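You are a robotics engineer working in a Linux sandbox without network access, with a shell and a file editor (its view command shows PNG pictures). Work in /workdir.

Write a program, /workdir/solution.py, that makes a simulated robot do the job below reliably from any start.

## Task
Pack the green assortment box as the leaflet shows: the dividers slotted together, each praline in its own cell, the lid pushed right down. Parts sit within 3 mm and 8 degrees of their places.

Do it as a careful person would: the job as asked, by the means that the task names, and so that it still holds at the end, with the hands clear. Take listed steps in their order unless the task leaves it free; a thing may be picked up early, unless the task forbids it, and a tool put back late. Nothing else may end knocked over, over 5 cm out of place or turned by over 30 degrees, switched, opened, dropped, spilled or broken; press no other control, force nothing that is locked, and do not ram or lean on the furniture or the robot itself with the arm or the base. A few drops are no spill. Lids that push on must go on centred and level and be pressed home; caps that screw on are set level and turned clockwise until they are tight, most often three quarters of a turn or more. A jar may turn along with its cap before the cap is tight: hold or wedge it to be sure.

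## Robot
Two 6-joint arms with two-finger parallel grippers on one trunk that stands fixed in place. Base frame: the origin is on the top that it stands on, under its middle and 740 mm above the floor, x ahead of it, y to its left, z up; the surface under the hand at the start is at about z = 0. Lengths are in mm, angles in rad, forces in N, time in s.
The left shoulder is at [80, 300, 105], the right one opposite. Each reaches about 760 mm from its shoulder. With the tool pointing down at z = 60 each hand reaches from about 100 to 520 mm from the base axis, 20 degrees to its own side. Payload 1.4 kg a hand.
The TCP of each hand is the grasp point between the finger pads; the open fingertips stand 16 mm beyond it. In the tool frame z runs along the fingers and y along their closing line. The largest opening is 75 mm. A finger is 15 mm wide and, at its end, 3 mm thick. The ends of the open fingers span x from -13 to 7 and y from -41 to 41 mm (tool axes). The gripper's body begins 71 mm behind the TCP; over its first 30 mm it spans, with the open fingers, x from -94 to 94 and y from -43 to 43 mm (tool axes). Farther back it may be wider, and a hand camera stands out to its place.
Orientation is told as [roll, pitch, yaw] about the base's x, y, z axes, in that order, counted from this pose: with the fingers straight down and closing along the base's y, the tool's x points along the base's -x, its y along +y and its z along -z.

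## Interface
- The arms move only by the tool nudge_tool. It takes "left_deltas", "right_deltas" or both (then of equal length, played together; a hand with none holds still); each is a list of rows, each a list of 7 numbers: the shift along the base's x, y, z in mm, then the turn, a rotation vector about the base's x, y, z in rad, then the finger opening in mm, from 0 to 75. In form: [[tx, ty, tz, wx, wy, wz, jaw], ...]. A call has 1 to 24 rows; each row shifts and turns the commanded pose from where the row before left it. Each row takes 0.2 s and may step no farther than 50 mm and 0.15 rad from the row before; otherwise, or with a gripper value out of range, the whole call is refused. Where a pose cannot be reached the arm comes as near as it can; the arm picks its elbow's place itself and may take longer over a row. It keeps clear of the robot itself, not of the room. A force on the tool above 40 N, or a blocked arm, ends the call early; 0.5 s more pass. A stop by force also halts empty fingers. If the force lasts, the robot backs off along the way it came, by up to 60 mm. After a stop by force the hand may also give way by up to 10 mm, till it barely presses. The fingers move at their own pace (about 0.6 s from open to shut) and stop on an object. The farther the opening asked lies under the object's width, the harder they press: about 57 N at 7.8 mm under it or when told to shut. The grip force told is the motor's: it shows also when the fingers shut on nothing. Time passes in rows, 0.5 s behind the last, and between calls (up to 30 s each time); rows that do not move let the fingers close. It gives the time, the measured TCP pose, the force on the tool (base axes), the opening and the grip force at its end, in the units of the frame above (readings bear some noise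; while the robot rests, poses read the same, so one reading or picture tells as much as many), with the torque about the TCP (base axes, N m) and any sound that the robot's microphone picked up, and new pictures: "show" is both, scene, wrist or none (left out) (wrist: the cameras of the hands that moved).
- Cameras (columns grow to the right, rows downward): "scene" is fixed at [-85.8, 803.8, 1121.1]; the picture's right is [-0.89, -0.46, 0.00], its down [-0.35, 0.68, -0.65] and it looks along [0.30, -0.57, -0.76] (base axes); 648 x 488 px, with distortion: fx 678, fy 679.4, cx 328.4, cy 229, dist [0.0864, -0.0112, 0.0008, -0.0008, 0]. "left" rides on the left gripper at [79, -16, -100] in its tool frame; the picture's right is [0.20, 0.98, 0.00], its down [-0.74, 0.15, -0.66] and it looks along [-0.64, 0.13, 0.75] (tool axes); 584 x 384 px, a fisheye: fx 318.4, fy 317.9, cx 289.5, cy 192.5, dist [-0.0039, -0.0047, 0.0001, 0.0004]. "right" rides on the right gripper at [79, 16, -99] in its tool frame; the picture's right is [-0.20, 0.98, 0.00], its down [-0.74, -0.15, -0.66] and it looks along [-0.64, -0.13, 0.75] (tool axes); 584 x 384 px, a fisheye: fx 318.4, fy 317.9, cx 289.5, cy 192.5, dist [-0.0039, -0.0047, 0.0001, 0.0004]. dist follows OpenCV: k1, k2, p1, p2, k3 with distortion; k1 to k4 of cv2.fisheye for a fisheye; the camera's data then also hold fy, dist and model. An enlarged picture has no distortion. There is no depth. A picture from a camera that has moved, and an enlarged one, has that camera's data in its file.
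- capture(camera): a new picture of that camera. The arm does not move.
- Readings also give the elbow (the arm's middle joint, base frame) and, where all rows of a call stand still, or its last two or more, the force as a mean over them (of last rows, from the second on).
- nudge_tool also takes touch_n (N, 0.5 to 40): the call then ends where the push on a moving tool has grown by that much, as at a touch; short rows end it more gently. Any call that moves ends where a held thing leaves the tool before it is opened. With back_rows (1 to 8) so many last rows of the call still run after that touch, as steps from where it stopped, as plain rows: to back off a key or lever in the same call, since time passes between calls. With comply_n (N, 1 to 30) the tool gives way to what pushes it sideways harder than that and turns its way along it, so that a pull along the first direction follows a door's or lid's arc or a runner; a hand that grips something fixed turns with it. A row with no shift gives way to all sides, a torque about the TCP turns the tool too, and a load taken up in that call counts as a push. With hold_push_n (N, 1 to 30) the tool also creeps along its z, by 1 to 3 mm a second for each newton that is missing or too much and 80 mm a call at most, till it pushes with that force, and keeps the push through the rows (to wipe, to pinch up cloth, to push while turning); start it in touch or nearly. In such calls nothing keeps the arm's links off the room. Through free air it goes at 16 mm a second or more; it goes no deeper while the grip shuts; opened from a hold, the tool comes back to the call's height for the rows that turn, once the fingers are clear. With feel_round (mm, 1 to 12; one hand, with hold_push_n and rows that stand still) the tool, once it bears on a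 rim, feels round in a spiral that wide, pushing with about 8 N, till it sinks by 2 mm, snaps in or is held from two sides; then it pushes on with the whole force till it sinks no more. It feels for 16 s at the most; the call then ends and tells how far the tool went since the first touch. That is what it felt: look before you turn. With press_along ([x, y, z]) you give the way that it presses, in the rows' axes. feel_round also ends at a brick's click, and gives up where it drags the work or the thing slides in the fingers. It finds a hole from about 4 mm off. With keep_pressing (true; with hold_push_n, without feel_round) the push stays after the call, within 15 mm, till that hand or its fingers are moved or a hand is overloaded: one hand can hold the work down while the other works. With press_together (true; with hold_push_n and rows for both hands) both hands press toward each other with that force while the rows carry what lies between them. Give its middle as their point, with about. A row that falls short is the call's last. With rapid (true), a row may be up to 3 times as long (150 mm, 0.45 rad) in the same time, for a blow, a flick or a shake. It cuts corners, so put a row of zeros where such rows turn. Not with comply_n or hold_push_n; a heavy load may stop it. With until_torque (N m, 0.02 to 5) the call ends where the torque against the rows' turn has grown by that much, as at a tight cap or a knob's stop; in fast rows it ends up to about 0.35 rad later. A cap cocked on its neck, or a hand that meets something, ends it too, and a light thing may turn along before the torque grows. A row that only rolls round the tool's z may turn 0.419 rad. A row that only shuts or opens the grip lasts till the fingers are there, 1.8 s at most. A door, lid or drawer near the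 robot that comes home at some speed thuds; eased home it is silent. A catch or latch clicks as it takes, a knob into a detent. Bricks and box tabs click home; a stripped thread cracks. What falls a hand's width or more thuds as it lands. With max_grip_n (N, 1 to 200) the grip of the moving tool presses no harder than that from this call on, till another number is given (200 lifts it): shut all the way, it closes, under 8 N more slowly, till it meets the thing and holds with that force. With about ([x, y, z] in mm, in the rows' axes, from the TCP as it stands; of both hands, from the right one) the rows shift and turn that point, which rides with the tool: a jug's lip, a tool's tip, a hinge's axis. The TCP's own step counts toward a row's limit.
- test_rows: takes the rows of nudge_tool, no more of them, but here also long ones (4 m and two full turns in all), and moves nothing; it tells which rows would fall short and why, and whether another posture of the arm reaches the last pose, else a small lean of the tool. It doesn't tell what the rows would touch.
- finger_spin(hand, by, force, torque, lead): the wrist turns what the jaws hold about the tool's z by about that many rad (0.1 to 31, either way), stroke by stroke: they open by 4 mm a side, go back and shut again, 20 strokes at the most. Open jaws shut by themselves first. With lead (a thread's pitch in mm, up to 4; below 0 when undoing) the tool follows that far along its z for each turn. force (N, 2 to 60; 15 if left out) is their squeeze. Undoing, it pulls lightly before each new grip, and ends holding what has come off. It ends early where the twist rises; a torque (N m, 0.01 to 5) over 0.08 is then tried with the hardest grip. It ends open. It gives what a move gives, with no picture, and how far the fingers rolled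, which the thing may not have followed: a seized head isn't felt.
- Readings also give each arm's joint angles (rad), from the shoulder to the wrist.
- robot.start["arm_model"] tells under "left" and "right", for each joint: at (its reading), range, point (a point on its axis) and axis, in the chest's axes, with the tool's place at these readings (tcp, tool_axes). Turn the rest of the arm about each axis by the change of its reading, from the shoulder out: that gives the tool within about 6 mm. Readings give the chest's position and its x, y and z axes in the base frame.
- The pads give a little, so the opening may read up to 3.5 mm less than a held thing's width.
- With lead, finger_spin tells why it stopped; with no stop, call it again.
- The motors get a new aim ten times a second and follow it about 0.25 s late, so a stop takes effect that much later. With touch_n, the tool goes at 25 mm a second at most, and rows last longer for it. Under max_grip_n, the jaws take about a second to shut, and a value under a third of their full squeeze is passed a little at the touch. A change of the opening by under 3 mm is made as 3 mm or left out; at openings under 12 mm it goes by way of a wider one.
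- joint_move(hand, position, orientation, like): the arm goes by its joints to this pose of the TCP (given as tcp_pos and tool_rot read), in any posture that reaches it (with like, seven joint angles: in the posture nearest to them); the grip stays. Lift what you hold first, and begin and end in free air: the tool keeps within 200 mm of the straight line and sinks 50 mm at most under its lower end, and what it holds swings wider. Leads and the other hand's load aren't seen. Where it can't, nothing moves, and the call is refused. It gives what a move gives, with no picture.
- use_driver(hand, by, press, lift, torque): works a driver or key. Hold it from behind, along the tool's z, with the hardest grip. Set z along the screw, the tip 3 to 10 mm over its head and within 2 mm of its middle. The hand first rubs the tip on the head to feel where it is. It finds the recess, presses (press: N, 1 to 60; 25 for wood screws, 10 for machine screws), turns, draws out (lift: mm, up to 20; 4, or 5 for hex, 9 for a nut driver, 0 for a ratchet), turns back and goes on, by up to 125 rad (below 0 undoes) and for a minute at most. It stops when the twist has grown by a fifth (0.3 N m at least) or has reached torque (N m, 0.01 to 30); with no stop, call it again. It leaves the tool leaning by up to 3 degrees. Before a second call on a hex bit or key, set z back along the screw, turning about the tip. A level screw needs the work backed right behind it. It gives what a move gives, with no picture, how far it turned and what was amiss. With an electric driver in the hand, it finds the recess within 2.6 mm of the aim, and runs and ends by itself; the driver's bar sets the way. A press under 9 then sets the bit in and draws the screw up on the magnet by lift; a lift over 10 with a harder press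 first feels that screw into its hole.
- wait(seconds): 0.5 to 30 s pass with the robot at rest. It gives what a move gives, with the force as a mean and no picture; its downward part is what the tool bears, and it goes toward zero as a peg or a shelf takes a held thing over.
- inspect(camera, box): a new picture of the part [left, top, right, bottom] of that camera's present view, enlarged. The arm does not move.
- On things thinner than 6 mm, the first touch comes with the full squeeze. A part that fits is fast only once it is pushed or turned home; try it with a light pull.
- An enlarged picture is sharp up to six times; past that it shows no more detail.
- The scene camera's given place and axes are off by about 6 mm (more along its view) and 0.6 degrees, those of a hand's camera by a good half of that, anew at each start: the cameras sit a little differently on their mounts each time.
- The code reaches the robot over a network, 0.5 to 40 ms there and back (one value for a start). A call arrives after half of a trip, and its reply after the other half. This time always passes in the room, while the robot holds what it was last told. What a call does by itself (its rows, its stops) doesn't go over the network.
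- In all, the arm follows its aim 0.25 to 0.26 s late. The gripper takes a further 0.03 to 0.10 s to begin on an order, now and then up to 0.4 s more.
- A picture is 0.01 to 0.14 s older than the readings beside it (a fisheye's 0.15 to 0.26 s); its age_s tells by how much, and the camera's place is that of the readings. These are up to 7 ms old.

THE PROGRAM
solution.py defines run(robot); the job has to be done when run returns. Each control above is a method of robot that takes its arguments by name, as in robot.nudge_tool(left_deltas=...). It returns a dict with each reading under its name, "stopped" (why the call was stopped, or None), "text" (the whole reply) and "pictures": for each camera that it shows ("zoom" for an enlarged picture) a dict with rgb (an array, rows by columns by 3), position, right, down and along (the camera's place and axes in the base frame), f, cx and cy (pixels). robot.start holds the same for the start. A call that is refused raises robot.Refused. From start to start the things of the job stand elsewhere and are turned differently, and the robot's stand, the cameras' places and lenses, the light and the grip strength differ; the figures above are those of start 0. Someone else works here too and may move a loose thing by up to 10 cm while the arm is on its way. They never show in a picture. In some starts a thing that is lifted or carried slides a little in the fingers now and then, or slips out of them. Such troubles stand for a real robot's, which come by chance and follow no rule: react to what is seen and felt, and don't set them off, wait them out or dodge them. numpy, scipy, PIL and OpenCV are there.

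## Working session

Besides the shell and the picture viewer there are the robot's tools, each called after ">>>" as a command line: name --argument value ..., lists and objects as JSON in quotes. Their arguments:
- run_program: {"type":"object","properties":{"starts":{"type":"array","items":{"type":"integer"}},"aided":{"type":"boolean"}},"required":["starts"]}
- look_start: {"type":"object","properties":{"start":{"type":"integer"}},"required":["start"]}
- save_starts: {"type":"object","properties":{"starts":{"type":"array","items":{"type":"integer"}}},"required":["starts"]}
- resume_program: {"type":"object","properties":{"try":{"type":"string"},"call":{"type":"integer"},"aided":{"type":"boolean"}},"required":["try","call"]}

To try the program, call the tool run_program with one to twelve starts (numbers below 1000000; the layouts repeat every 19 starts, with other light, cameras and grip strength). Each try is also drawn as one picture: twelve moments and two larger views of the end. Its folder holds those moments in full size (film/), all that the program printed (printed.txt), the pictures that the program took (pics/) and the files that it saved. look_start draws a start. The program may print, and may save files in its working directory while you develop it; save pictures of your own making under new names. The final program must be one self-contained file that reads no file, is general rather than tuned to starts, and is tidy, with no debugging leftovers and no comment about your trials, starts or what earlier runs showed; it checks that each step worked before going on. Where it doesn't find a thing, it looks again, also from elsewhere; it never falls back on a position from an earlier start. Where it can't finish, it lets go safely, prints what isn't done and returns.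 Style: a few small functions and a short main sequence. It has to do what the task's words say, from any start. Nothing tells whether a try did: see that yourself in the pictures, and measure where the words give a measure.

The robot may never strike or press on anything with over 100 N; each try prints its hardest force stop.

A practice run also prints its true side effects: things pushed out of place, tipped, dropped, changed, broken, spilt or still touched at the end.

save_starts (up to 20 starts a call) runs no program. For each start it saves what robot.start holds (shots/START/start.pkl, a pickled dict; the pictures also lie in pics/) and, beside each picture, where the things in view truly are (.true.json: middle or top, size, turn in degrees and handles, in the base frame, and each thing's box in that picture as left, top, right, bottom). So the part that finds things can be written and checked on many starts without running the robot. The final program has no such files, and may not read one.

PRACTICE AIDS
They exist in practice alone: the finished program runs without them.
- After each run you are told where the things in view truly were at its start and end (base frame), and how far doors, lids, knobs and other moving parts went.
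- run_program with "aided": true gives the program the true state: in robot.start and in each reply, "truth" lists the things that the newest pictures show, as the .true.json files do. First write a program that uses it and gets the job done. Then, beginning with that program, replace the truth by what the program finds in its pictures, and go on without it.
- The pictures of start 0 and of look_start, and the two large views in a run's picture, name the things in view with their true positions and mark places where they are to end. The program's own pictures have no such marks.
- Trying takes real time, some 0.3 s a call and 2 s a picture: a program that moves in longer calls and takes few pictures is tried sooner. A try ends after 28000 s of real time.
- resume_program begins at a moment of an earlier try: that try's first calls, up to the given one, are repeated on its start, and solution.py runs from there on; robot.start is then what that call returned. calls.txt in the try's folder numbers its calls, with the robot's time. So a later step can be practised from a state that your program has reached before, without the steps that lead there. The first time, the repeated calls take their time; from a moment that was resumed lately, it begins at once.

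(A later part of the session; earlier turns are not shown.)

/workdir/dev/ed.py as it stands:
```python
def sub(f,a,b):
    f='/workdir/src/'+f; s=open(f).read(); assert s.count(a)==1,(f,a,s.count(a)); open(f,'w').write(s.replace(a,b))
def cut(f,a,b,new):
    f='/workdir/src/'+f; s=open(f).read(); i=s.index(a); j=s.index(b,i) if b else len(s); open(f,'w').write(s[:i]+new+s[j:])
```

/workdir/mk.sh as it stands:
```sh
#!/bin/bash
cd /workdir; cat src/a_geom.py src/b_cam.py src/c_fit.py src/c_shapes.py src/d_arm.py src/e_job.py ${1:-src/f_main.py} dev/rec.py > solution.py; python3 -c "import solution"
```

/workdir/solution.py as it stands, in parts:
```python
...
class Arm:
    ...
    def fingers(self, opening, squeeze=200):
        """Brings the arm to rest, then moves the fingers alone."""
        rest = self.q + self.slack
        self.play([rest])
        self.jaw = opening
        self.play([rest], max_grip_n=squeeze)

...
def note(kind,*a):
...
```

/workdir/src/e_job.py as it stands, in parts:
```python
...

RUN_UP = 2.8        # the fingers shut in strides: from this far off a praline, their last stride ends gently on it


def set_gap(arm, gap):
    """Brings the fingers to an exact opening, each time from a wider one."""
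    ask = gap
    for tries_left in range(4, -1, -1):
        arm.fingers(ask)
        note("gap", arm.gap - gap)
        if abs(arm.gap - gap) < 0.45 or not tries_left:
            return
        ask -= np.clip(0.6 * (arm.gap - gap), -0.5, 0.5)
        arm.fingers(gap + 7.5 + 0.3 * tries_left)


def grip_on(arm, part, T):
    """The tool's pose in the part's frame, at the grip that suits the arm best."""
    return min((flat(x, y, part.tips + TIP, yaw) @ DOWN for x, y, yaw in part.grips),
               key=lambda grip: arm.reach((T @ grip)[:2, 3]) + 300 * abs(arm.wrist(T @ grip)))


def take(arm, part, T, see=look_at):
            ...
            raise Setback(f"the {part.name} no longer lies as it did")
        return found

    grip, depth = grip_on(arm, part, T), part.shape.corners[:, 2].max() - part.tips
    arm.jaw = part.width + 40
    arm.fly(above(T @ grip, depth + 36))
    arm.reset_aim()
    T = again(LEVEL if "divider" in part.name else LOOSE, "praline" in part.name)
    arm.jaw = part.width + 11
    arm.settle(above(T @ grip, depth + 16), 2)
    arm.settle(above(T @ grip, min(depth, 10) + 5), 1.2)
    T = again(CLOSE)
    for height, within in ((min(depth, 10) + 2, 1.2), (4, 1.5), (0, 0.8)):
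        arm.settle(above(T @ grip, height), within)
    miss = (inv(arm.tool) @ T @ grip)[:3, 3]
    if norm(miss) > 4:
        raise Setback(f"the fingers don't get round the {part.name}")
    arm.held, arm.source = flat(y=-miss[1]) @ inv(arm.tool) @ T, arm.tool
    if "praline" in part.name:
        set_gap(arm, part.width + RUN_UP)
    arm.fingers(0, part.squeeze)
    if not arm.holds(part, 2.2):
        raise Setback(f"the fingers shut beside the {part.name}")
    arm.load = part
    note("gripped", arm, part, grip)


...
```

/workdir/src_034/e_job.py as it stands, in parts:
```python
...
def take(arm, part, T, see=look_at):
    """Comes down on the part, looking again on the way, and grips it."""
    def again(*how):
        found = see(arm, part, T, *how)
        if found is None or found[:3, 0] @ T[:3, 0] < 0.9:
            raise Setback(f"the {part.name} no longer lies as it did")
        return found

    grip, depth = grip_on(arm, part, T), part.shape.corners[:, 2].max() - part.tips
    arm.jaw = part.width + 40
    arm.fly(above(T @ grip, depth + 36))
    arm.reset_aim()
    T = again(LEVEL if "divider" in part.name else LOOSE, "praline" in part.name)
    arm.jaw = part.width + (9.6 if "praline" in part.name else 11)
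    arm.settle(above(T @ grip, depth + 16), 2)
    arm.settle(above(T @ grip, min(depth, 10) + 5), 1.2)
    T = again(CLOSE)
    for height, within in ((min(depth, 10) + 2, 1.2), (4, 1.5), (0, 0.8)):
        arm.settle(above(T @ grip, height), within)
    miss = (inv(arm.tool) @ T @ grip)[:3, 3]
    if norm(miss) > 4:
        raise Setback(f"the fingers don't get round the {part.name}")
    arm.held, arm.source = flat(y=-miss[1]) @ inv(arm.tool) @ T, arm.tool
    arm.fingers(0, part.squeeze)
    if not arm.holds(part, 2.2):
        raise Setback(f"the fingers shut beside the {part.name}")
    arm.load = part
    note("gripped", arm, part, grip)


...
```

```bash
cd /workdir && grep -c set_gap src/e_job.py; python3 - <<'EOF'
import sys; sys.path.insert(0,'dev')
from ed import *
f='e_job.py'
sub(f,'''    arm.jaw = part.width + (9.6 if "praline" in part.name else 11)
''','''    arm.jaw = part.width + 11
''')
sub(f,'''    arm.fingers(0, part.squeeze)
''','''    if "praline" in part.name:
        set_gap(arm, part.width + RUN_UP)
    arm.fingers(0, part.squeeze)
''')
sub(f,'''def grip_on(arm, part, T):''','''RUN_UP = 2.8        # the fingers shut in strides: from this far off a praline, their last stride ends gently on it


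def set_gap(arm, gap):
    """Brings the fingers to an exact opening, each time from a wider one."""
    ask = gap
    for tries_left in range(4, -1, -1):
        arm.fingers(ask)
        note("gap", arm.gap - gap)
        if abs(arm.gap - gap) < 0.45 or not tries_left:
            return
        ask -= np.clip(0.6 * (arm.gap - gap), -0.5, 0.5)
        arm.fingers(gap + 7.5 + 0.3 * tries_left)


def grip_on(arm, part, T):''')
EOF
./mk.sh && grep -c set_gap solution.py; grep "FINAL" runs/041_start70/full.txt | cut -c1-90; python3 - <<'EOF'
import pickle
L=pickle.load(open('/workdir/runs/041_start70/log.pkl','rb'))
last={}
for i,(n,a,r) in enumerate(L):
    for t in r.get('truth') or []:
        last[t.get('name')]=(i,t)
for k,(i,t) in last.items():
    if 'praline' in str(k) or 'box' in str(k): print(i,len(L),{x:y for x,y in t.items() if x not in('box','boxes','size')})
EOF
```

```text
0
2
[127] FINAL long divider [ 0.5  0.1  0.  -0.8 -0.  -0. ] held [-0.   0.1 25.5 -0.2 -1.   0
[209] FINAL short divider [ 0.6 -0.9 -0.  -0.1  0.  -0.2] held [17.9  0.1 23.6 -0.1  1.1 -
[277] FINAL short divider [ 0.7 -0.5 -0.  -0.9  0.1 -0.1] held [19.   0.1 22.9 -0.1  1.1 -
[334] FINAL raspberry praline [-0.8  0.3  0.2  0.1  0.5  0. ] held [-0.7 -0.6 31.7  1.5 -0
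[383] FINAL white praline [-0.  -0.1 -0.7 -0.2 -0.3  0.4] held [-1.2 -0.6 30.6  0.1 -0.3  
[431] FINAL dark praline [ 0.2 -1.1 -0.9 -0.   0.2  0.5] held [-0.1 -1.1 29.6  0.9 -0.7  0
[481] FINAL pistachio praline [-0.5  0.8 -0.9  0.1  0.1 -0.9] held [ 0.1 -0.3 29.1  0.5  0
[532] FINAL orange praline [ 0.  -0.7 -0.6 -0.1 -0.2  0.7] held [-1.3  0.2 29.2 -0.1  0.  
[580] FINAL violet praline [ 0.3 -0.4  0.1  0.  -0.4  1.3] held [-1.1  0.4 30.1  0.   0.3 
[583] FINAL raspberry praline [-0.6  0.2  0.2 -0.   0.2  0.1] held [-1.1  0.4 30.1  0.   0
[586] FINAL white praline [-0.  -0.1 -0.7 -0.2 -0.3  0.3] held [-1.1  0.4 30.1  0.   0.3  
[589] FINAL dark praline [ 0.2 -1.1 -0.9  0.   0.3  0.6] held [-1.1  0.4 30.1  0.   0.3  0
[592] FINAL pistachio praline [-0.5  0.8 -0.9  0.1 -0.  -1. ] held [-1.1  0.4 30.1  0.   0
[595] FINAL orange praline [-0.  -0.7 -0.6  0.  -0.2  0.7] held [-1.1  0.4 30.1  0.   0.3 
[677] FINAL lid [ 1.   0.6 -0.5  0.1 -0.   0.1] held [-0.8  0.  49.2  0.1 -0.4  0.2] F [-1
679 680 {'name': 'assortment box', 'centre': [196.0, 12.0, 11.0], 'yaw': 79.0, 'tilt': 0, 'foot_top_z': [0.0, 21.0]}
679 680 {'name': 'dark praline', 'centre': [169.0, -22.0, 16.0], 'yaw': 79.0, 'tilt': 0, 'foot_top_z': [4.0, 28.0]}
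679 680 {'name': 'white praline', 'centre': [177.0, 16.0, 16.0], 'yaw': -101.0, 'tilt': 0, 'foot_top_z': [4.0, 28.0]}
679 680 {'name': 'raspberry praline', 'centre': [185.0, 53.0, 16.0], 'yaw': 78.0, 'tilt': 0, 'foot_top_z': [4.0, 28.0]}
679 680 {'name': 'pistachio praline', 'centre': [206.0, -30.0, 16.0], 'yaw': -103.0, 'tilt': 0, 'foot_top_z': [4.0, 28.0]}
679 680 {'name': 'orange praline', 'centre': [215.0, 8.0, 16.0], 'yaw': -101.0, 'tilt': 0, 'foot_top_z': [4.0, 28.0]}
679 680 {'name': 'violet praline', 'centre': [223.0, 46.0, 16.0], 'yaw': -100.0, 'tilt': 0, 'foot_top_z': [4.0, 28.0]}
679 680 {'name': 'assortment box lid', 'centre': [196.0, 12.0, 29.0], 'yaw': -101.0, 'tilt': 0, 'foot_top_z': [4.0, 55.0]}
679 680 {'name': 'praline tray', 'centre': [301.0, -237.0, 4.0], 'yaw': -97.0, 'tilt': 0, 'foot_top_z': [0.0, 8.0]}
```

View /workdir/runs/041_start70/film.png

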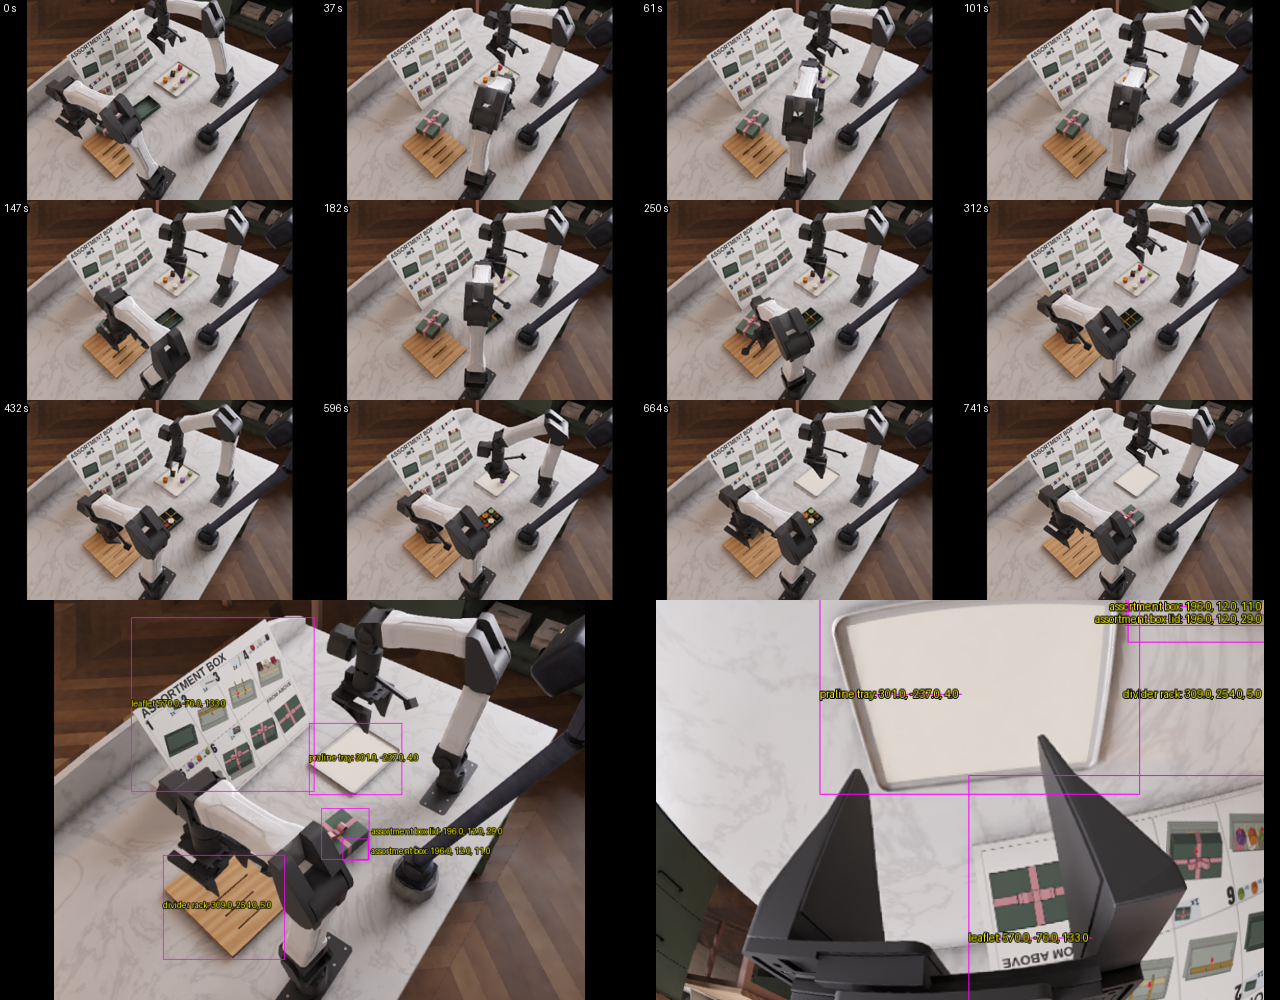

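```bash
cd /workdir && cat dev/s.sh; sed -n 1,30p runs/041_start78/full.txt | cut -c1-150; echo ....; awk -F'[][]' '$2>=225 && $2<=300' runs/041_start62/full.txt | cut -c1-150
```

```text
#!/bin/bash
# condensed log
grep -v -E "\] (fit|colour|stage|TEXT)" /workdir/runs/$1/full.txt | sed -E 's/ +/ /g; s/ F \[.*gap/ gap/; s/\[ /[/g; s/ \]/]/g; s/-?0\. /0 /g' | cut -c1-${2:-130}
[2] fit 400 [0] q 0.96 (0.93 0.98) tries 2 d [ 1.3 -1.4 -1.   0.   0.1  0.1] at [399. 292. 116.]
[4] fit 400 [1] q 0.91 (0.90 0.92) tries 2 d [-4.6 -0.   3.8  0.3  0.3  0.1] at [ 404. -294.  119.]
[4] STEP long divider
[10] fit 692 [3] q 0.22 (0.19 0.26) tries 18 d [-0.1  3.2  3.9  1.3 -0.9  2. ] at [218. -73.   4.]
[10] fit 692 [3] q 0.08 (0.10 0.07) tries 18 d [ 1.8 -2.8 -1.6 -0.7 -0.2  2.2] at [239. -66.  -2.]
[14] fit 692 [5] q 0.59 (0.44 0.73) tries 14 d [-47.7   2.6   2.2   3.3  -0.8   2.2] at [ 241. -118.    2.]
[19] fit 692 [6] q 0.76 (0.66 0.86) tries 2 d [-7.4  2.3 -4.3 -1.7 -0.4 -1.3] at [ 241. -126.   -2.]
[24] fit 692 [7] q 0.37 (0.24 0.51) tries 18 d [  0.7 -16.    5.4  -1.5  -1.   -1.2] at [ 256. -119.    3.]
[24] RETRY the box no longer lies as it did [272.5 271.3 139.1]
[39] fit 692 [9] q 0.66 (0.46 0.87) tries 8 d [-0.8 -1.4  0.2  2.5 -0.5  0. ] at [328. -88.   0.]
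[44] fit 692 [10] q 0.76 (0.71 0.82) tries 2 d [-4.9 -2.9 -2.6 -1.2 -0.8 -1.1] at [332. -91.  -3.]
[49] fit 692 [11] q 0.84 (0.74 0.94) tries 2 d [-0.  -0.5  0.   0.   0.   0.1] at [333. -91.  -3.]
[56] gripped box gap 2.7 F 14.9 held err [-0.3 -0.   0.1 -0.  -0.1  0. ]
[68] fit 692 [13] q 0.69 (0.48 0.90) tries 6 d [-1.   1.1  2.2  3.5 -0.8  0.3] at [200. -38.   2.]
[71] fit 692 [14] q 0.86 (0.77 0.96) tries 2 d [-1.6 -0.4  4.5 -3.8 -0.8 -1.7] at [201. -39.   7.]
[75] fit 248 [16] q 0.70 (0.70 0.70) tries 5 d [-1.4 -0.7 -1.3  3.3  1.   1.4] at [253. 175.   4.]
[78] fit 248 [17] q 0.74 (0.68 0.79) tries 2 d [ 3.1 -0.5 -0.5 -0.3  0.2 -0.1] at [254. 178.   3.]
[81] fit 248 [18] q 0.73 (0.68 0.79) tries 2 d [ 0.5 -2.3 -0.4 -0.1  0.3  0.1] at [256. 179.   3.]
[93] gripped long divider gap 1.6 F 24.1 held err [-0.4 -0.   0.1 -0.   0.1  0. ]
[98] fit 692 [19] q 0.78 (0.60 0.95) tries 2 d [-0.7 -0.4  1.7  0.1  0.1  0.2] at [-1. -0.  2.]
[99] fit 692 [20] q 0.81 (0.69 0.94) tries 2 d [ 0.2  0.6 -0.9  0.   0.1  0.1] at [ 0.  1. -1.]
[99] fit 248 [19, 20] q 0.72 (0.70 0.74) tries 3 d [-0.6 -0.1  0.9  0.  -0.2 -0. ] at [ 1.  1. 52.]
[99] in box [ 1.   1.3 47.4  0.   0.1 -1. ] held [-1.   0.1 23.4 -0.   0.1 -0. ] F [0.0, 0.5, 0.1] gap 1.6
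[99] stage 0 2.47 28.01
[106] fit 692 [21] q 0.77 (0.58 0.95) tries 2 d [-0.8 -0.6  0.3 -0.  -0.  -0. ] at [-1. -1.  0.]
[107] fit 692 [22] q 0.85 (0.76 0.95) tries 2 d [ 0.  -0.  -0.1  0.   0.  -0. ] at [ 0. -0. -0.]
[107] fit 248 [21, 22] q 0.76 (0.72 0.80) tries 2 d [-0.   0.   0.  -0.   0.2 -0. ] at [ 1.  1. 24.]
[107] in box [ 0.9  0.5 19.6  0.   0.3 -0. ] held [-1.1  0.1 23.4 -0.  -0.1  0. ] F [0.7, -1.7, -0.9] gap 1.6
[107] stage 0 1.06 0.41
[116] fit 692 [23] q 0.78 (0.60 0.96) tries 2 d [ 0.5  0.   0.1  0.1 -0.   0.1] at [0. 0. 0.]
....
[225] fit 692 [57] q 0.81 (0.70 0.92) tries 2 d [ 0.2 -0.2  0.2 -0.   0.   0.1] at [ 0. -0.  0.]
[226] fit 692 [58] q 0.86 (0.77 0.95) tries 2 d [ 0.   0.4 -0.   0.  -0.   0.1] at [ 0.  0. -0.]
[226] fit 152 [57, 58] q 0.64 (0.64 0.64) tries 10 d [-0.   0.   0.   0.1  0.1  0.1] at [19.  1. 10.]
[226] in box [ 0.5  0.4  6.   0.  -0.  -0.2] held [18.1  0.2 24.5 -0.4 -0.7  0. ] F [0.4, 1.4, -0.3] gap 1.5
[226] stage 2 0.77 -0.02
[229] fit 692 [59] q 0.77 (0.68 0.86) tries 2 d [-0.2  0.1 -0.2  0.   0.   0.1] at [-0.  0. -0.]
[230] fit 692 [60] q 0.85 (0.76 0.95) tries 2 d [-0.  0. -0.  0.  0. -0.] at [-0.  0. -0.]
[230] fit 152 [59, 60] q 0.69 (0.69 0.68) tries 6 d [ 0.2  0.   0.   0.2  0.1 -0.1] at [19.  0.  7.]
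[230] in box [ 0.5 -0.1  2.4  0.1  0.1 -0.3] held [18.   0.2 24.4 -0.5 -0.6  0.2] F [0.5, -1.1, -0.8] gap 1.5
[230] stage 3 0.59 1.48
[237] fit 692 [61] q 0.81 (0.66 0.95) tries 2 d [-1.3  1.   0.4  0.   0.1  0. ] at [-1.  1.  0.]
[238] fit 692 [62] q 0.87 (0.78 0.95) tries 2 d [-0.1  0.  -0.1  0.   0.  -0. ] at [-0.  0. -0.]
[238] fit 152 [61, 62] q 0.57 (0.63 0.52) tries 15 d [ 0.7  0.5 -0.   1.4 -0.1 -0.2] at [19.  1.  4.]
[238] FINAL short divider [ 0.7  0.5 -0.   1.4 -0.1 -0.2] held [18.   0.2 24.4 -0.5 -0.6  0.2] F [-0.1, -0.6, -1.4] gap 74.5
[238] STEP raspberry praline
[245] fit 692 [64] q 0.59 (0.60 0.58) tries 14 d [ 0.1 -1.6  2.3  1.6  0.6  0.7] at [208.  63.   2.]
[249] fit 692 [65] q 0.44 (0.50 0.39) tries 18 d [-9.8 14.8  4.   3.5  2.6 -4.6] at [204.  46.   6.]
[249] RETRY the box no longer lies as it did [ 272.5 -270.9  137.3]
[263] fit 692 [67] q 0.59 (0.60 0.58) tries 14 d [ 1.4 -2.   4.1  1.8  0.6  0.5] at [210.  64.   4.]
[267] fit 692 [68] q 0.48 (0.43 0.52) tries 18 d [-24.   19.3  -1.3   3.3   2.1  -4.3] at [212.  34.   2.]
[267] RETRY the box no longer lies as it did [ 270.6 -271.4  137.4]
[281] fit 692 [70] q 0.59 (0.60 0.58) tries 14 d [-0.4 -0.7  2.6  1.6  0.7  0.6] at [209.  62.   3.]
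[284] fit 692 [71] q 0.64 (0.61 0.67) tries 10 d [-10.    7.3   1.3   0.1   3.1  -4. ] at [210.  50.   4.]
[288] fit 276 [73] q 0.89 (0.91 0.86) tries 2 d [-0.1 -0.1  0.2  0.   0.  -0. ] at [ 340. -201.    7.]
[291] fit 276 [74] q 0.91 (0.94 0.89) tries 2 d [ 0.   0.  -0.   0.   0.   0.2] at [ 339. -203.    6.]
[296] fit 276 [75] q 0.96 (0.97 0.94) tries 2 d [-1.1 -0.1 -0.5 -0.  -0.2 -0. ] at [ 338. -202.    5.]
```

```bash
cd /workdir && grep -h "STEP\|gripped\|RETRY" runs/041_start66/full.txt | cut -c1-100 | head -14; awk -F'[][]' '$2>=30 && $2<=480' runs/041_start66/full.txt | grep -v " fit " | cut -c1-140 | head -90
```

```text
[4] STEP long divider
[35] gripped box gap 2.6 F 14.6 held err [ 1.4 -0.1  0.4 -0.2 -0.1  0.1]
[67] gripped box gap 2.6 F 15.1 held err [ 0.2 -0.  -0.3 -0.   0.   0.2]
[120] gripped long divider gap 1.0 F 49.0 held err [ 0.3  0.1 -0.6  0.2 -0.1 -0.2]
[190] STEP short divider
[217] gripped short divider gap 1.7 F 24.5 held err [ 0.3 -0.  -0.1 -0.1  0.2 -0.1]
[320] STEP short divider
[345] gripped short divider gap 1.7 F 20.1 held err [-0.7 -0.1  0.1 -0.1  0.2 -0.3]
[410] STEP raspberry praline
[442] gripped raspberry praline gap 21.8 F 7.7 held err [-0.6 -0.   0.5 -0.   0.2 -0. ]
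[474] STEP white praline
[500] gripped white praline gap 24.1 F 8.6 held err [-0.4  0.  -0.5  0.1  0.1 -0. ]
[529] STEP dark praline
[551] gripped dark praline gap 21.4 F 10.6 held err [ 0.7  0.  -0.2  0.1 -0.2 -0.1]
[35] gripped box gap 2.6 F 14.6 held err [ 1.4 -0.1  0.4 -0.2 -0.1  0.1]
[67] gripped box gap 2.6 F 15.1 held err [ 0.2 -0.  -0.3 -0.   0.   0.2]
[87] not whole
[120] gripped long divider gap 1.0 F 49.0 held err [ 0.3  0.1 -0.6  0.2 -0.1 -0.2]
[126] in box [ 0.8  0.9 46.1  0.2  0.8 -0.6] held [ 0.1  0.1 25.9 -0.  -1.1  0. ] F [-0.3, -1.0, 0.1] gap 1.3
[126] stage 0 1.74 27.4
[140] in box [ 0.2 -0.  19.  -0.1 -0.  -0.1] held [ 0.1  0.1 25.9 -0.  -1.2  0. ] F [0.5, -2.3, 0.3] gap 1.3
[140] stage 0 0.24 -0.51
[150] in box [-1.   0.5 16.8  0.1 -0.9  0.1] held [ 0.6  0.1 25.8 -0.1  0.5  0. ] F [1.1, -0.9, -0.4] gap 1.3
[150] stage 1 1.23 3.64
[158] in box [ 0.3  0.1 20.2  0.1 -0.   0.2] held [ 0.5  0.1 25.8 -0.   0.5  0. ] F [-1.3, 5.0, -2.1] gap 1.3
[158] stage 0 0.38 0.75
[172] in box [-0.8  0.4 14.3 -0.1 -0.1 -0. ] held [ 0.6  0.1 25.7 -0.1  0.8  0. ] F [-3.4, 4.3, -1.8] gap 1.3
[172] stage 1 0.85 0.4
[177] in box [ 0.5  0.1  5.4 -0.1 -0.3 -0. ] held [ 0.6  0.1 25.8 -0.   0.8  0.1] F [0.8, -1.3, -0.1] gap 1.3
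[177] stage 2 0.49 -0.35
[182] in box [ 0.  -0.4  1.4  0.   0.  -0. ] held [ 0.6  0.1 25.8 -0.1  0.8  0.1] F [-0.2, -0.2, -0.5] gap 1.3
[182] stage 3 0.43 0.41
[190] FINAL long divider [ 0.6 -1.3 -0.  -3.  -0.  -0. ] held [ 0.6  0.1 25.8 -0.1  0.8  0.1] F [-1.4, 3.6, -1.9] gap 74.9
[190] STEP short divider
[217] gripped short divider gap 1.7 F 24.5 held err [ 0.3 -0.  -0.1 -0.1  0.2 -0.1]
[223] in box [ 2.2  8.9 48.   0.  -0.3  0.5] held [19.1  0.1 23.5 -0.2 -0.7 -0. ] F [-0.9, -0.3, 0.6] gap 1.3
[223] stage 0 9.52 28.65
[237] in box [ 0.9 -1.9 20.8 -0.2  0.3  0.1] held [19.   0.1 23.5 -0.3 -0.9 -0.1] F [-2.2, 4.7, -2.7] gap 1.3
[237] stage 0 2.17 1.42
[247] in box [-0.6  1.  18.9  0.2 -0.  -0.2] held [19.   0.2 23.5 -0.3 -0.9 -0. ] F [0.4, -2.6, 0.4] gap 1.3
[247] stage 0 1.23 -0.59
[253] in box [ 1.  -0.4 18.8 -0.   0.   0.1] held [19.   0.2 23.5 -0.3 -0.9 -0. ] F [-1.1, 5.4, -1.7] gap 1.3
[253] stage 0 1.15 -0.68
[263] in box [-0.3 -1.4 20.8 -0.2 -0.  -0.1] held [19.   0.1 23.5 -0.3 -0.9 -0.1] F [0.7, -1.7, -0.3] gap 1.3
[263] stage 0 1.46 1.27
[273] in box [-0.6  0.1 19.3 -0.1 -0.1 -0.4] held [19.   0.1 23.5 -0.3 -0.9 -0. ] F [-0.4, -1.1, 0.4] gap 1.3
[273] stage 0 0.71 -0.17
[287] in box [ 0.6 -2.1 15.8 -0.4 -0.   0.2] held [19.   0.1 23.6 -0.3 -0.8 -0. ] F [-0.8, 2.3, -0.1] gap 1.3
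[287] stage 1 2.27 1.83
[301] in box [-0.1 -1.3  7.  -0.2 -0.  -0. ] held [19.1  0.1 23.5 -0.3 -0.8  0. ] F [-0.4, 2.4, -0.8] gap 1.3
[301] stage 2 1.34 1.0
[312] in box [-0.4 -1.   1.7 -0.   0.  -0.1] held [19.1  0.1 23.6 -0.3 -0.8  0. ] F [-0.4, 0.7, 0.7] gap 1.3
[312] stage 3 1.11 0.75
[320] FINAL short divider [-0.2  0.4 -0.2 -1.6 -0.1 -0.2] held [19.1  0.1 23.6 -0.3 -0.8  0. ] F [0.2, 1.7, -2.0] gap 74.9
[320] STEP short divider
[345] gripped short divider gap 1.7 F 20.1 held err [-0.7 -0.1  0.1 -0.1  0.2 -0.3]
[351] in box [ 3.5  5.6 43.9  1.   0.8  1.2] held [18.6  0.1 23.5 -0.1 -0.8 -0.1] F [0.7, 0.8, -0.1] gap 1.7
[351] stage 0 7.26 24.93
[363] in box [-0.5 -1.4 19.9 -0.4 -0.  -0.2] held [18.5  0.1 23.6 -0.3 -0.7  0. ] F [0.0, 0.8, -2.0] gap 1.7
[363] stage 0 1.61 0.41
[371] in box [ 0.3 -0.4 20.  -0.   0.  -0. ] held [18.5  0.1 23.6 -0.3 -0.7 -0. ] F [-0.3, 1.5, -0.7] gap 1.7
[371] stage 0 0.52 0.49
[384] in box [-0.7  0.8 13.7  0.1 -0.1 -0.2] held [18.6  0.1 23.6 -0.3 -0.6 -0. ] F [-0.8, 3.0, -0.8] gap 1.7
[384] stage 1 1.17 -0.28
[395] in box [ 0.2 -1.2  6.4  0.  -0.1  0.1] held [18.5  0.1 23.6 -0.4 -0.6  0. ] F [0.5, 0.1, -0.4] gap 1.7
[395] stage 2 1.31 0.47
[402] in box [-0.1  0.2  0.7 -0.  -0.2  0.1] held [18.3  0.1 23.7 -0.3 -0.5  0.1] F [-1.4, 3.9, -0.8] gap 1.7
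[402] stage 3 0.25 -0.23
[410] FINAL short divider [ 0.4  0.1 -0.2 -0.   0.   0.2] held [18.3  0.1 23.7 -0.3 -0.5  0.1] F [1.7, -2.7, 0.4] gap 74.9
[410] STEP raspberry praline
[442] gripped raspberry praline gap 21.8 F 7.7 held err [-0.6 -0.   0.5 -0.   0.2 -0. ]
[449] in box [ 2.4  1.4 44.6 -1.3  0.9 -1.7] held [ 0.8 -0.7 29.6  0.5  1.   0.8] F [0.1, -0.6, -0.5] gap 21.8
[449] stage 0 3.25 24.91
[454] in box [ 2.5  1.  19.5 -0.1  0.5  0.7] held [ 0.7 -0.5 29.8  0.7  1.3  0.2] F [-0.9, -0.6, -0.6] gap 21.8
[454] stage 0 2.87 -0.42
[464] in box [ 0.8  0.5  4.3  0.5 -0.2  1. ] held [ 0.6 -0.5 29.5  0.5  1.2 -0.7] F [-0.3, 1.2, -0.5] gap 21.8
[464] stage 1 1.14 -1.3
[467] in box [-0.6 -0.   4.8  0.1  0.   0.5] held [ 0.6 -0.5 29.5  0.4  1.1 -1.1] F [0.9, 0.8, -0.3] gap 21.8
[467] stage 1 0.68 -0.9
[474] FINAL raspberry praline [-0.7  0.9 -0.1  0.2  0.6 -1.6] held [ 0.6 -0.5 29.5  0.4  1.1 -1.1] F [-1.3, -2.0, -1.0] gap 74.9
[474] STEP white praline
```

```bash
cd /workdir && ls && wc -l src/*.py && cat src/e_job.py
```

```text
dev
mk.sh
pics
runs
shots
solution.py
src
src_019
src_021
src_023
src_031
src_034
start0
tmp
   69 src/a_geom.py
   53 src/b_cam.py
  176 src/c_fit.py
  191 src/c_shapes.py
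  201 src/d_arm.py
  338 src/e_job.py
   82 src/f_main.py
 1110 total


# ---------------------------------------------------------------- finding things

RACK = Shape([np.vstack([ring(90, 40, -5), ring(90, 40, 3.5)])])
FARTHEST = 380      # the hand keeps this side of the leaflet while it searches


def is_whole(view, part, T):
    """Whether the top of the divider at T is in sight and has one colour from end to end."""
    top = apply(T, np.outer([-.92, -.8, -.6, -.2, .2, .6, .8, .92], [part.shape.corners[:, 0].max(), 0, 0]) + [0, 0, 17])
    tint = np.log(sample(view.soft, view.pixels(top)) + 0.03) @ part.shape.tint
    seen = in_sight(view, top)
    return seen.sum() > 6 and np.ptp(tint[seen]) < 0.22


def turn_of_bars(view, T):
    """By how much the bars on the praline at T are turned, from the direction in which its top is striped."""
    disc = np.array([(x, y, 24) for x in range(-14, 15) for y in range(-14, 15) if np.hypot(x, y) < 15]) * [.5, .5, 1]
    top = sample(view.soft, view.pixels(apply(T, disc)))
    turns = np.radians(np.arange(-90, 90, 2))
    waves = np.exp(2j * np.pi / 4.32 * disc[:, :2] @ [np.cos(turns - 0.28), np.sin(turns - 0.28)])
    return turns[norm(waves.T @ (top - top.mean(0)), axis=1).argmax()]


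def praline_poses(part, view, guesses):
    """The likeliest poses near guesses that may be turned wrongly, or may have taken its side for its top."""
    turns = [0] if part.symmetric else np.radians(np.arange(0, 360, 15))
    starts = [flat(*share * (T - view.pose)[:2, 3]) @ T @ flat(yaw=turn)
              for T in guesses for share in (0, 0.06, 0.12) for turn in turns]
    fits = sorted((fit(part.shape, T, T, [view], LOOSE) for T in starts), key=lambda result: -result[1])
    return [T @ flat(yaw=turn_of_bars(view, T) * part.symmetric) for T, _ in fits if not part.off_colour(view, T)][:3]


def look_at(arm, part, guess, doubt=LOOSE, hunt=False):
    """The part's pose from an enlarged picture of the place where it should be, or None."""
    view = arm.look(apply(guess, part.shape.corners * (1 + 0.5 * hunt)))
    radius = np.ptp(part.shape.corners[:, 0]) / 2 + 40 + 40 * ("divider" in part.name)
    guesses = (likely_places(part, view, guess[:3, 3], radius) if hunt else []) + [guess]
    for guess in praline_poses(part, view, guesses) if hunt and "praline" in part.name else guesses:
        screens = [(other.shape, guess @ other.place, 0.5) for other in part.contents]
        screens += [(RACK, guess, 0)] * ("divider" in part.name)
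        T = best_fit(part.shape, guess, [view.behind(screens)], doubt, part.enough, 40 * (part.name in ("box", "lid")))
        if T is None or part.off_colour(view, T):
            continue
        if hunt and "divider" in part.name and not is_whole(view, part, T):
            note("not whole")
            continue
        if part.symmetric and any(other[:3, 0] @ T[:3, 0] < 0 for other in part.seen.values()):
            T = T @ HALF_TURN
        part.seen[arm.side] = T
        return T
    return None


def hover(arm, spot, height, short):
    """Stands the hand so far short of the spot, which its camera then sees between the fingers."""
    spot = np.r_[min(spot[0], FARTHEST), spot[1]]
    arm.jaw = 75
    arm.fly(flat(*spot, height, arm.bearing(spot)) @ flat(-min(short, arm.reach(spot) - 150)) @ DOWN)


def find(arm, part, hint, avoid=None):
    """Looks down on the arm's side of the table, nearest the hint first, till it has the part's pose."""
    def allowed(T):
        return (100 < T[0, 3] < FARTHEST + 190 and tilt_of(T) < 0.35 and abs(T[2, 3] - part.base) < 32
                and (avoid is None or norm(T[:2, 3] - avoid[:2, 3]) > 60))

    spots = [np.array([x, y + arm.pivots[0, 1]]) for x in (190, 270, 350) for y in (-300, -150, 0, 150, 300)]
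    spots = [spot for spot in spots if 120 < arm.reach(spot) < 440 and abs(spot[1]) < 500]
    for count, spot in enumerate([hint] + sorted(spots, key=lambda spot: norm(spot - hint))):
        hover(arm, spot, 150, 70)
        for guess in likely_places(part, arm.look(), [*spot, part.base], 200):
            if allowed(guess):
                hover(arm, guess[:2, 3], 120, 25 + 12 * (count % 3))
                T = look_at(arm, part, guess, hunt=True)
                if T is not None and allowed(T):
                    return T
    raise Trouble(f"the {part.name} is nowhere to be seen")


# ---------------------------------------------------------------- picking up

RUN_UP = 2.8        # the fingers shut in strides: from this far off a praline, their last stride ends gently on it


def set_gap(arm, gap):
    """Brings the fingers to an exact opening, each time from a wider one."""
    ask = gap
    for tries_left in range(4, -1, -1):
        arm.fingers(ask)
        note("gap", arm.gap - gap)
        if abs(arm.gap - gap) < 0.45 or not tries_left:
            return
        ask -= np.clip(0.6 * (arm.gap - gap), -0.5, 0.5)
        arm.fingers(gap + 7.5 + 0.3 * tries_left)


def grip_on(arm, part, T):
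    """The tool's pose in the part's frame, at the grip that suits the arm best."""
    return min((flat(x, y, part.tips + TIP, yaw) @ DOWN for x, y, yaw in part.grips),
               key=lambda grip: arm.reach((T @ grip)[:2, 3]) + 300 * abs(arm.wrist(T @ grip)))


def take(arm, part, T, see=look_at):
    """Comes down on the part, looking again on the way, and grips it."""
    def again(*how):
        found = see(arm, part, T, *how)
        if found is None or found[:3, 0] @ T[:3, 0] < 0.9:
            raise Setback(f"the {part.name} no longer lies as it did")
        return found

    grip, depth = grip_on(arm, part, T), part.shape.corners[:, 2].max() - part.tips
    arm.jaw = part.width + 40
    arm.fly(above(T @ grip, depth + 36))
    arm.reset_aim()
    T = again(LEVEL if "divider" in part.name else LOOSE, "praline" in part.name)
    arm.jaw = part.width + 11
    arm.settle(above(T @ grip, depth + 16), 2)
    arm.settle(above(T @ grip, min(depth, 10) + 5), 1.2)
    T = again(CLOSE)
    for height, within in ((min(depth, 10) + 2, 1.2), (4, 1.5), (0, 0.8)):
        arm.settle(above(T @ grip, height), within)
    miss = (inv(arm.tool) @ T @ grip)[:3, 3]
    if norm(miss) > 4:
        raise Setback(f"the fingers don't get round the {part.name}")
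    arm.held, arm.source = flat(y=-miss[1]) @ inv(arm.tool) @ T, arm.tool
    if "praline" in part.name:
        set_gap(arm, part.width + RUN_UP)
    arm.fingers(0, part.squeeze)
    if not arm.holds(part, 2.2):
        raise Setback(f"the fingers shut beside the {part.name}")
    arm.load = part
    note("gripped", arm, part, grip)


def lift(arm, height):
    arm.travel(above(arm.tool, 8), pace=4)
    arm.travel(above(arm.tool, height - 8), pace=15)


def let_go(arm):
    """Opens the fingers, but not so far that they are wedged between walls, and lifts them clear."""
    arm.load = None
    arm.fingers(min(arm.gap + 10, 75))
    if arm.gap < arm.jaw - 1.8:
        note("WEDGED", arm.gap, arm.jaw)
        arm.fingers(arm.gap - 3.2)
    lift(arm, 30)


def put_back(arm):
    """Sets the load down where it was taken."""
    arm.fly(above(arm.source, 30))
    arm.travel(above(arm.source, 2), pace=4)
    let_go(arm)


def park(arm):
    arm.fly(flat(270, arm.pivots[0, 1] * 0.9, 135) @ DOWN)


# ---------------------------------------------------------------- the box

def draw_near(arm, box):
    """Pinches a wall of the box, beside an empty cell, and draws it to where both arms reach it."""
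    take(arm, box, box.seen[arm.side])
    centre = (arm.tool @ arm.held)[:2, 3]
    goal = flat(*(np.clip(centre, [205, -45], [205, 45]) - centre)) @ arm.tool
    arm.travel(above(arm.tool, 4), above(goal, 4), pace=12)
    arm.settle(goal, 1.5)
    box.seen[arm.side] = arm.tool @ arm.held
    let_go(arm)


def locate_box(hands, box):
    """Finds the box with a free hand, and draws it nearer if one of the arms can't work at it."""
    free = [arm for arm in hands if arm.load is None]
    box.grips = [(x, y, yaw) for x in (0, -PITCH, PITCH) for y in (38.6, -38.6) for yaw in (0, np.pi)
                 if all(norm(part.place[:2, 3] - (x, y)) > 25 for part in box.contents) and (x == 0 or box.contents)]
    for arm in hands:
        park(arm)
    for tries_left in (2, 1, 0):
        B = find(free[0], box, box.seen.get(free[0].side, flat(260))[:2, 3])
        box.seen = {arm.side: B for arm in hands}
        park(free[0])
        if max(arm.reach(B[:2, 3]) for arm in hands) < 392 or not (box.grips and tries_left):
            return
        arm = min(free, key=lambda arm: arm.reach(B[:2, 3]))
        draw_near(arm, box)
        box.seen[free[0].side] = box.seen[arm.side]
        park(arm)


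def watch(arm, box, turn):
    """Stands the hand beside the box so that its camera sees it from the side."""
    centre, way = box.seen[arm.side][:2, 3], -np.sign(arm.pivots[0, 1])
    arm.jaw = 75
    arm.fly(flat(*centre, 0, (2 - 0.15 * (turn % 3)) * way) @ flat(-220, 50 * way, 115 + 12 * (turn % 3))
            @ pose(turn=(0, -0.5, 0)) @ flat(yaw=-way * np.pi / 2) @ DOWN)
    if look_at(arm, box, box.seen[arm.side], np.multiply(1.5, LOOSE)) is None:
        raise Setback("the watching hand does not see the box")


def gauge(hands, box, part, T, doubt):
    """Pose of the part in the box's frame, near T, from both hands' cameras; None if they don't show it.

    Each camera is placed by the larger of the two things, then the smaller is fitted to both pictures."""
    arm, poses = hands[0], {box: np.eye(4), **{other: other.place for other in box.contents}, part: T}
    large, small = (part, box) if part.name == "lid" else (box, part)
    fingers = inv(box.seen[arm.side]) @ arm.tool

    def all_but(thing):
        return [(other.shape, at, 0.7) for other, at in poses.items() if other is not thing]

    views = {}
    for hand in hands:
        B = box.seen[hand.side]
        view = hand.look(apply(B, np.vstack([box.shape.corners, apply(T, part.shape.corners)]))).relative_to(B)
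        view.screens += [(finger_shape(arm.gap), fingers, 2)] * (hand is not arm)
        found = best_fit(large.shape, poses[large], [view.behind(all_but(large))], LOOSE, large.enough, 16)
        if found is None:
            note("inbox", arm, part, None)
            return None
        shift = poses[large] @ inv(found)
        views[hand] = view.relative_to(inv(shift))
        if hand is arm:
            fingers = shift @ fingers
        if small is box or hand is arm and arm.load:
            poses[small] = shift @ (T if small is part else np.eye(4))
    found = best_fit(small.shape, poses[small], [view.behind(all_but(small)) for view in views.values()],
                     doubt if small is part else STANDING, 0.28 if arm.load is small else 0.4)
    if found is None:
        note("inbox", arm, part, None)
        return None
    poses[small] = found
    for hand, view in views.items():
        box.seen[hand.side] = hand.lens.pose @ inv(view.pose) @ poses[box]
    T = inv(poses[box]) @ poses[part]
    if arm.load:
        arm.held = inv(arm.tool) @ box.seen[arm.side] @ T
    note("inbox", arm, part, T)
    return T


def misfit(part, T, goal):
    """How far the part's underside is beside the goal and above it, at the worst corner."""
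    corners = part.shape.corners[part.shape.corners[:, 2] < 1]
    off = apply(T, corners) - apply(goal, corners)
    return norm(off[:, :2], axis=1).max(), off[:, 2].max()


def carried(arm, box):
    """The pose of the hand's load in the box's frame."""
    return inv(box.seen[arm.side]) @ arm.tool @ arm.held


def tool_for(arm, box, height):
    """The tool's pose that holds its load so high over its place."""
    return box.seen[arm.side] @ above(arm.load.place, height) @ inv(arm.held)


def carry_over(arm, box):
    """Brings the load over its place, whichever way round suits the wrist."""
    part = arm.load
    lift(arm, 40)
    if abs(arm.wrist(tool_for(arm, box, 0))) > np.pi / 2:
        if part.symmetric:
            part.place = part.place @ HALF_TURN
        elif not any("praline" in other.name for other in box.contents if other is not part):
            box.seen = {side: B @ HALF_TURN for side, B in box.seen.items()}
    arm.fly(tool_for(arm, box, 42))
    arm.reset_aim()


def lower_in(hands, box, stage):
    """Lines the load up over its place and lowers it in stages, starting anew where it catches."""
    arm, part = hands[0], hands[0].load

    def level():
        return max(part.stages[stage][0], part.clear - inv(arm.held)[2] @ [0, 0, TIP, 1])

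    for _ in range(20):
        T = gauge(hands, box, part, carried(arm, box), SAGGING if part.clear and stage else PINCHED)
        if T is None:
            raise Setback(f"the cameras don't show the {part.name} over the box")
        now, (side, up) = T[2, 3] - FLOOR, misfit(part, T, above(part.place, level()))
        note("stage", stage, side, up)
        if up > (4 if part.clear else 2.2) or side > part.astray:
            stage = 0
        elif side < part.stages[stage][1] and not (part.clear and stage and now < level() - 1.2):
            if stage == len(part.stages) - 1:
                return
            stage += 1
        within = np.clip(0.7 * part.stages[stage][1], 0.55, 0.8 if stage < 2 else 1.2)
        if stage == 0 and not 18 < now < 26:
            arm.settle(tool_for(arm, box, 25 if now > 26 else 21), 1.5)
        elif stage > 0:
            for height in np.linspace(now, level(), 2 + int(abs(now - level()) / (6 if part.clear else 2.6)))[1:-1]:
                arm.settle(tool_for(arm, box, height), 1.5 if part.clear else within, 4)
        arm.settle(tool_for(arm, box, level()), within, 4 if stage else 8)
    raise Setback(f"the {part.name} does not go in")


def put_in(hands, box, force):
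    """Takes the load to its place, seats it and lets go."""
    arm, part = hands[0], hands[0].load
    side, up = misfit(part, carried(arm, box), part.place)
    inside = side < part.astray and up < 14
    if not inside:
        carry_over(arm, box)
    lower_in(hands, box, len(part.stages) - 1 if inside else 0)
    if part.name == "lid":
        for height in np.arange(carried(arm, box)[2, 3] - FLOOR - 3, 1, -3):
            arm.settle(tool_for(arm, box, height), 1.2, 3)
        arm.press(force)
    elif "divider" in part.name:
        arm.travel(tool_for(arm, box, -3), pace=3)
    let_go(arm)


def look_in(hands, box, part):
    """The pose in which the part lies at its place in the box, or None."""
    arm = hands[0]
    for aside in (0, 12):
        T = box.seen[arm.side] @ part.place
        arm.jaw = 75
        arm.fly(above(T @ grip_on(arm, part, T), 45 + aside) @ flat(-aside, aside))
        T = gauge(hands, box, part, part.place, part.resting)
        if T is not None:
            return T
    return None


def sits(part, T, within):
    """Whether the part is down in its place, within so many mm and the like turn."""
    off = six_of(inv(part.place) @ T)
    return norm(off[:2]) < within and np.degrees(norm(off[3:])) < within * 8 / 3 and off[2] < within * 0.6
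```

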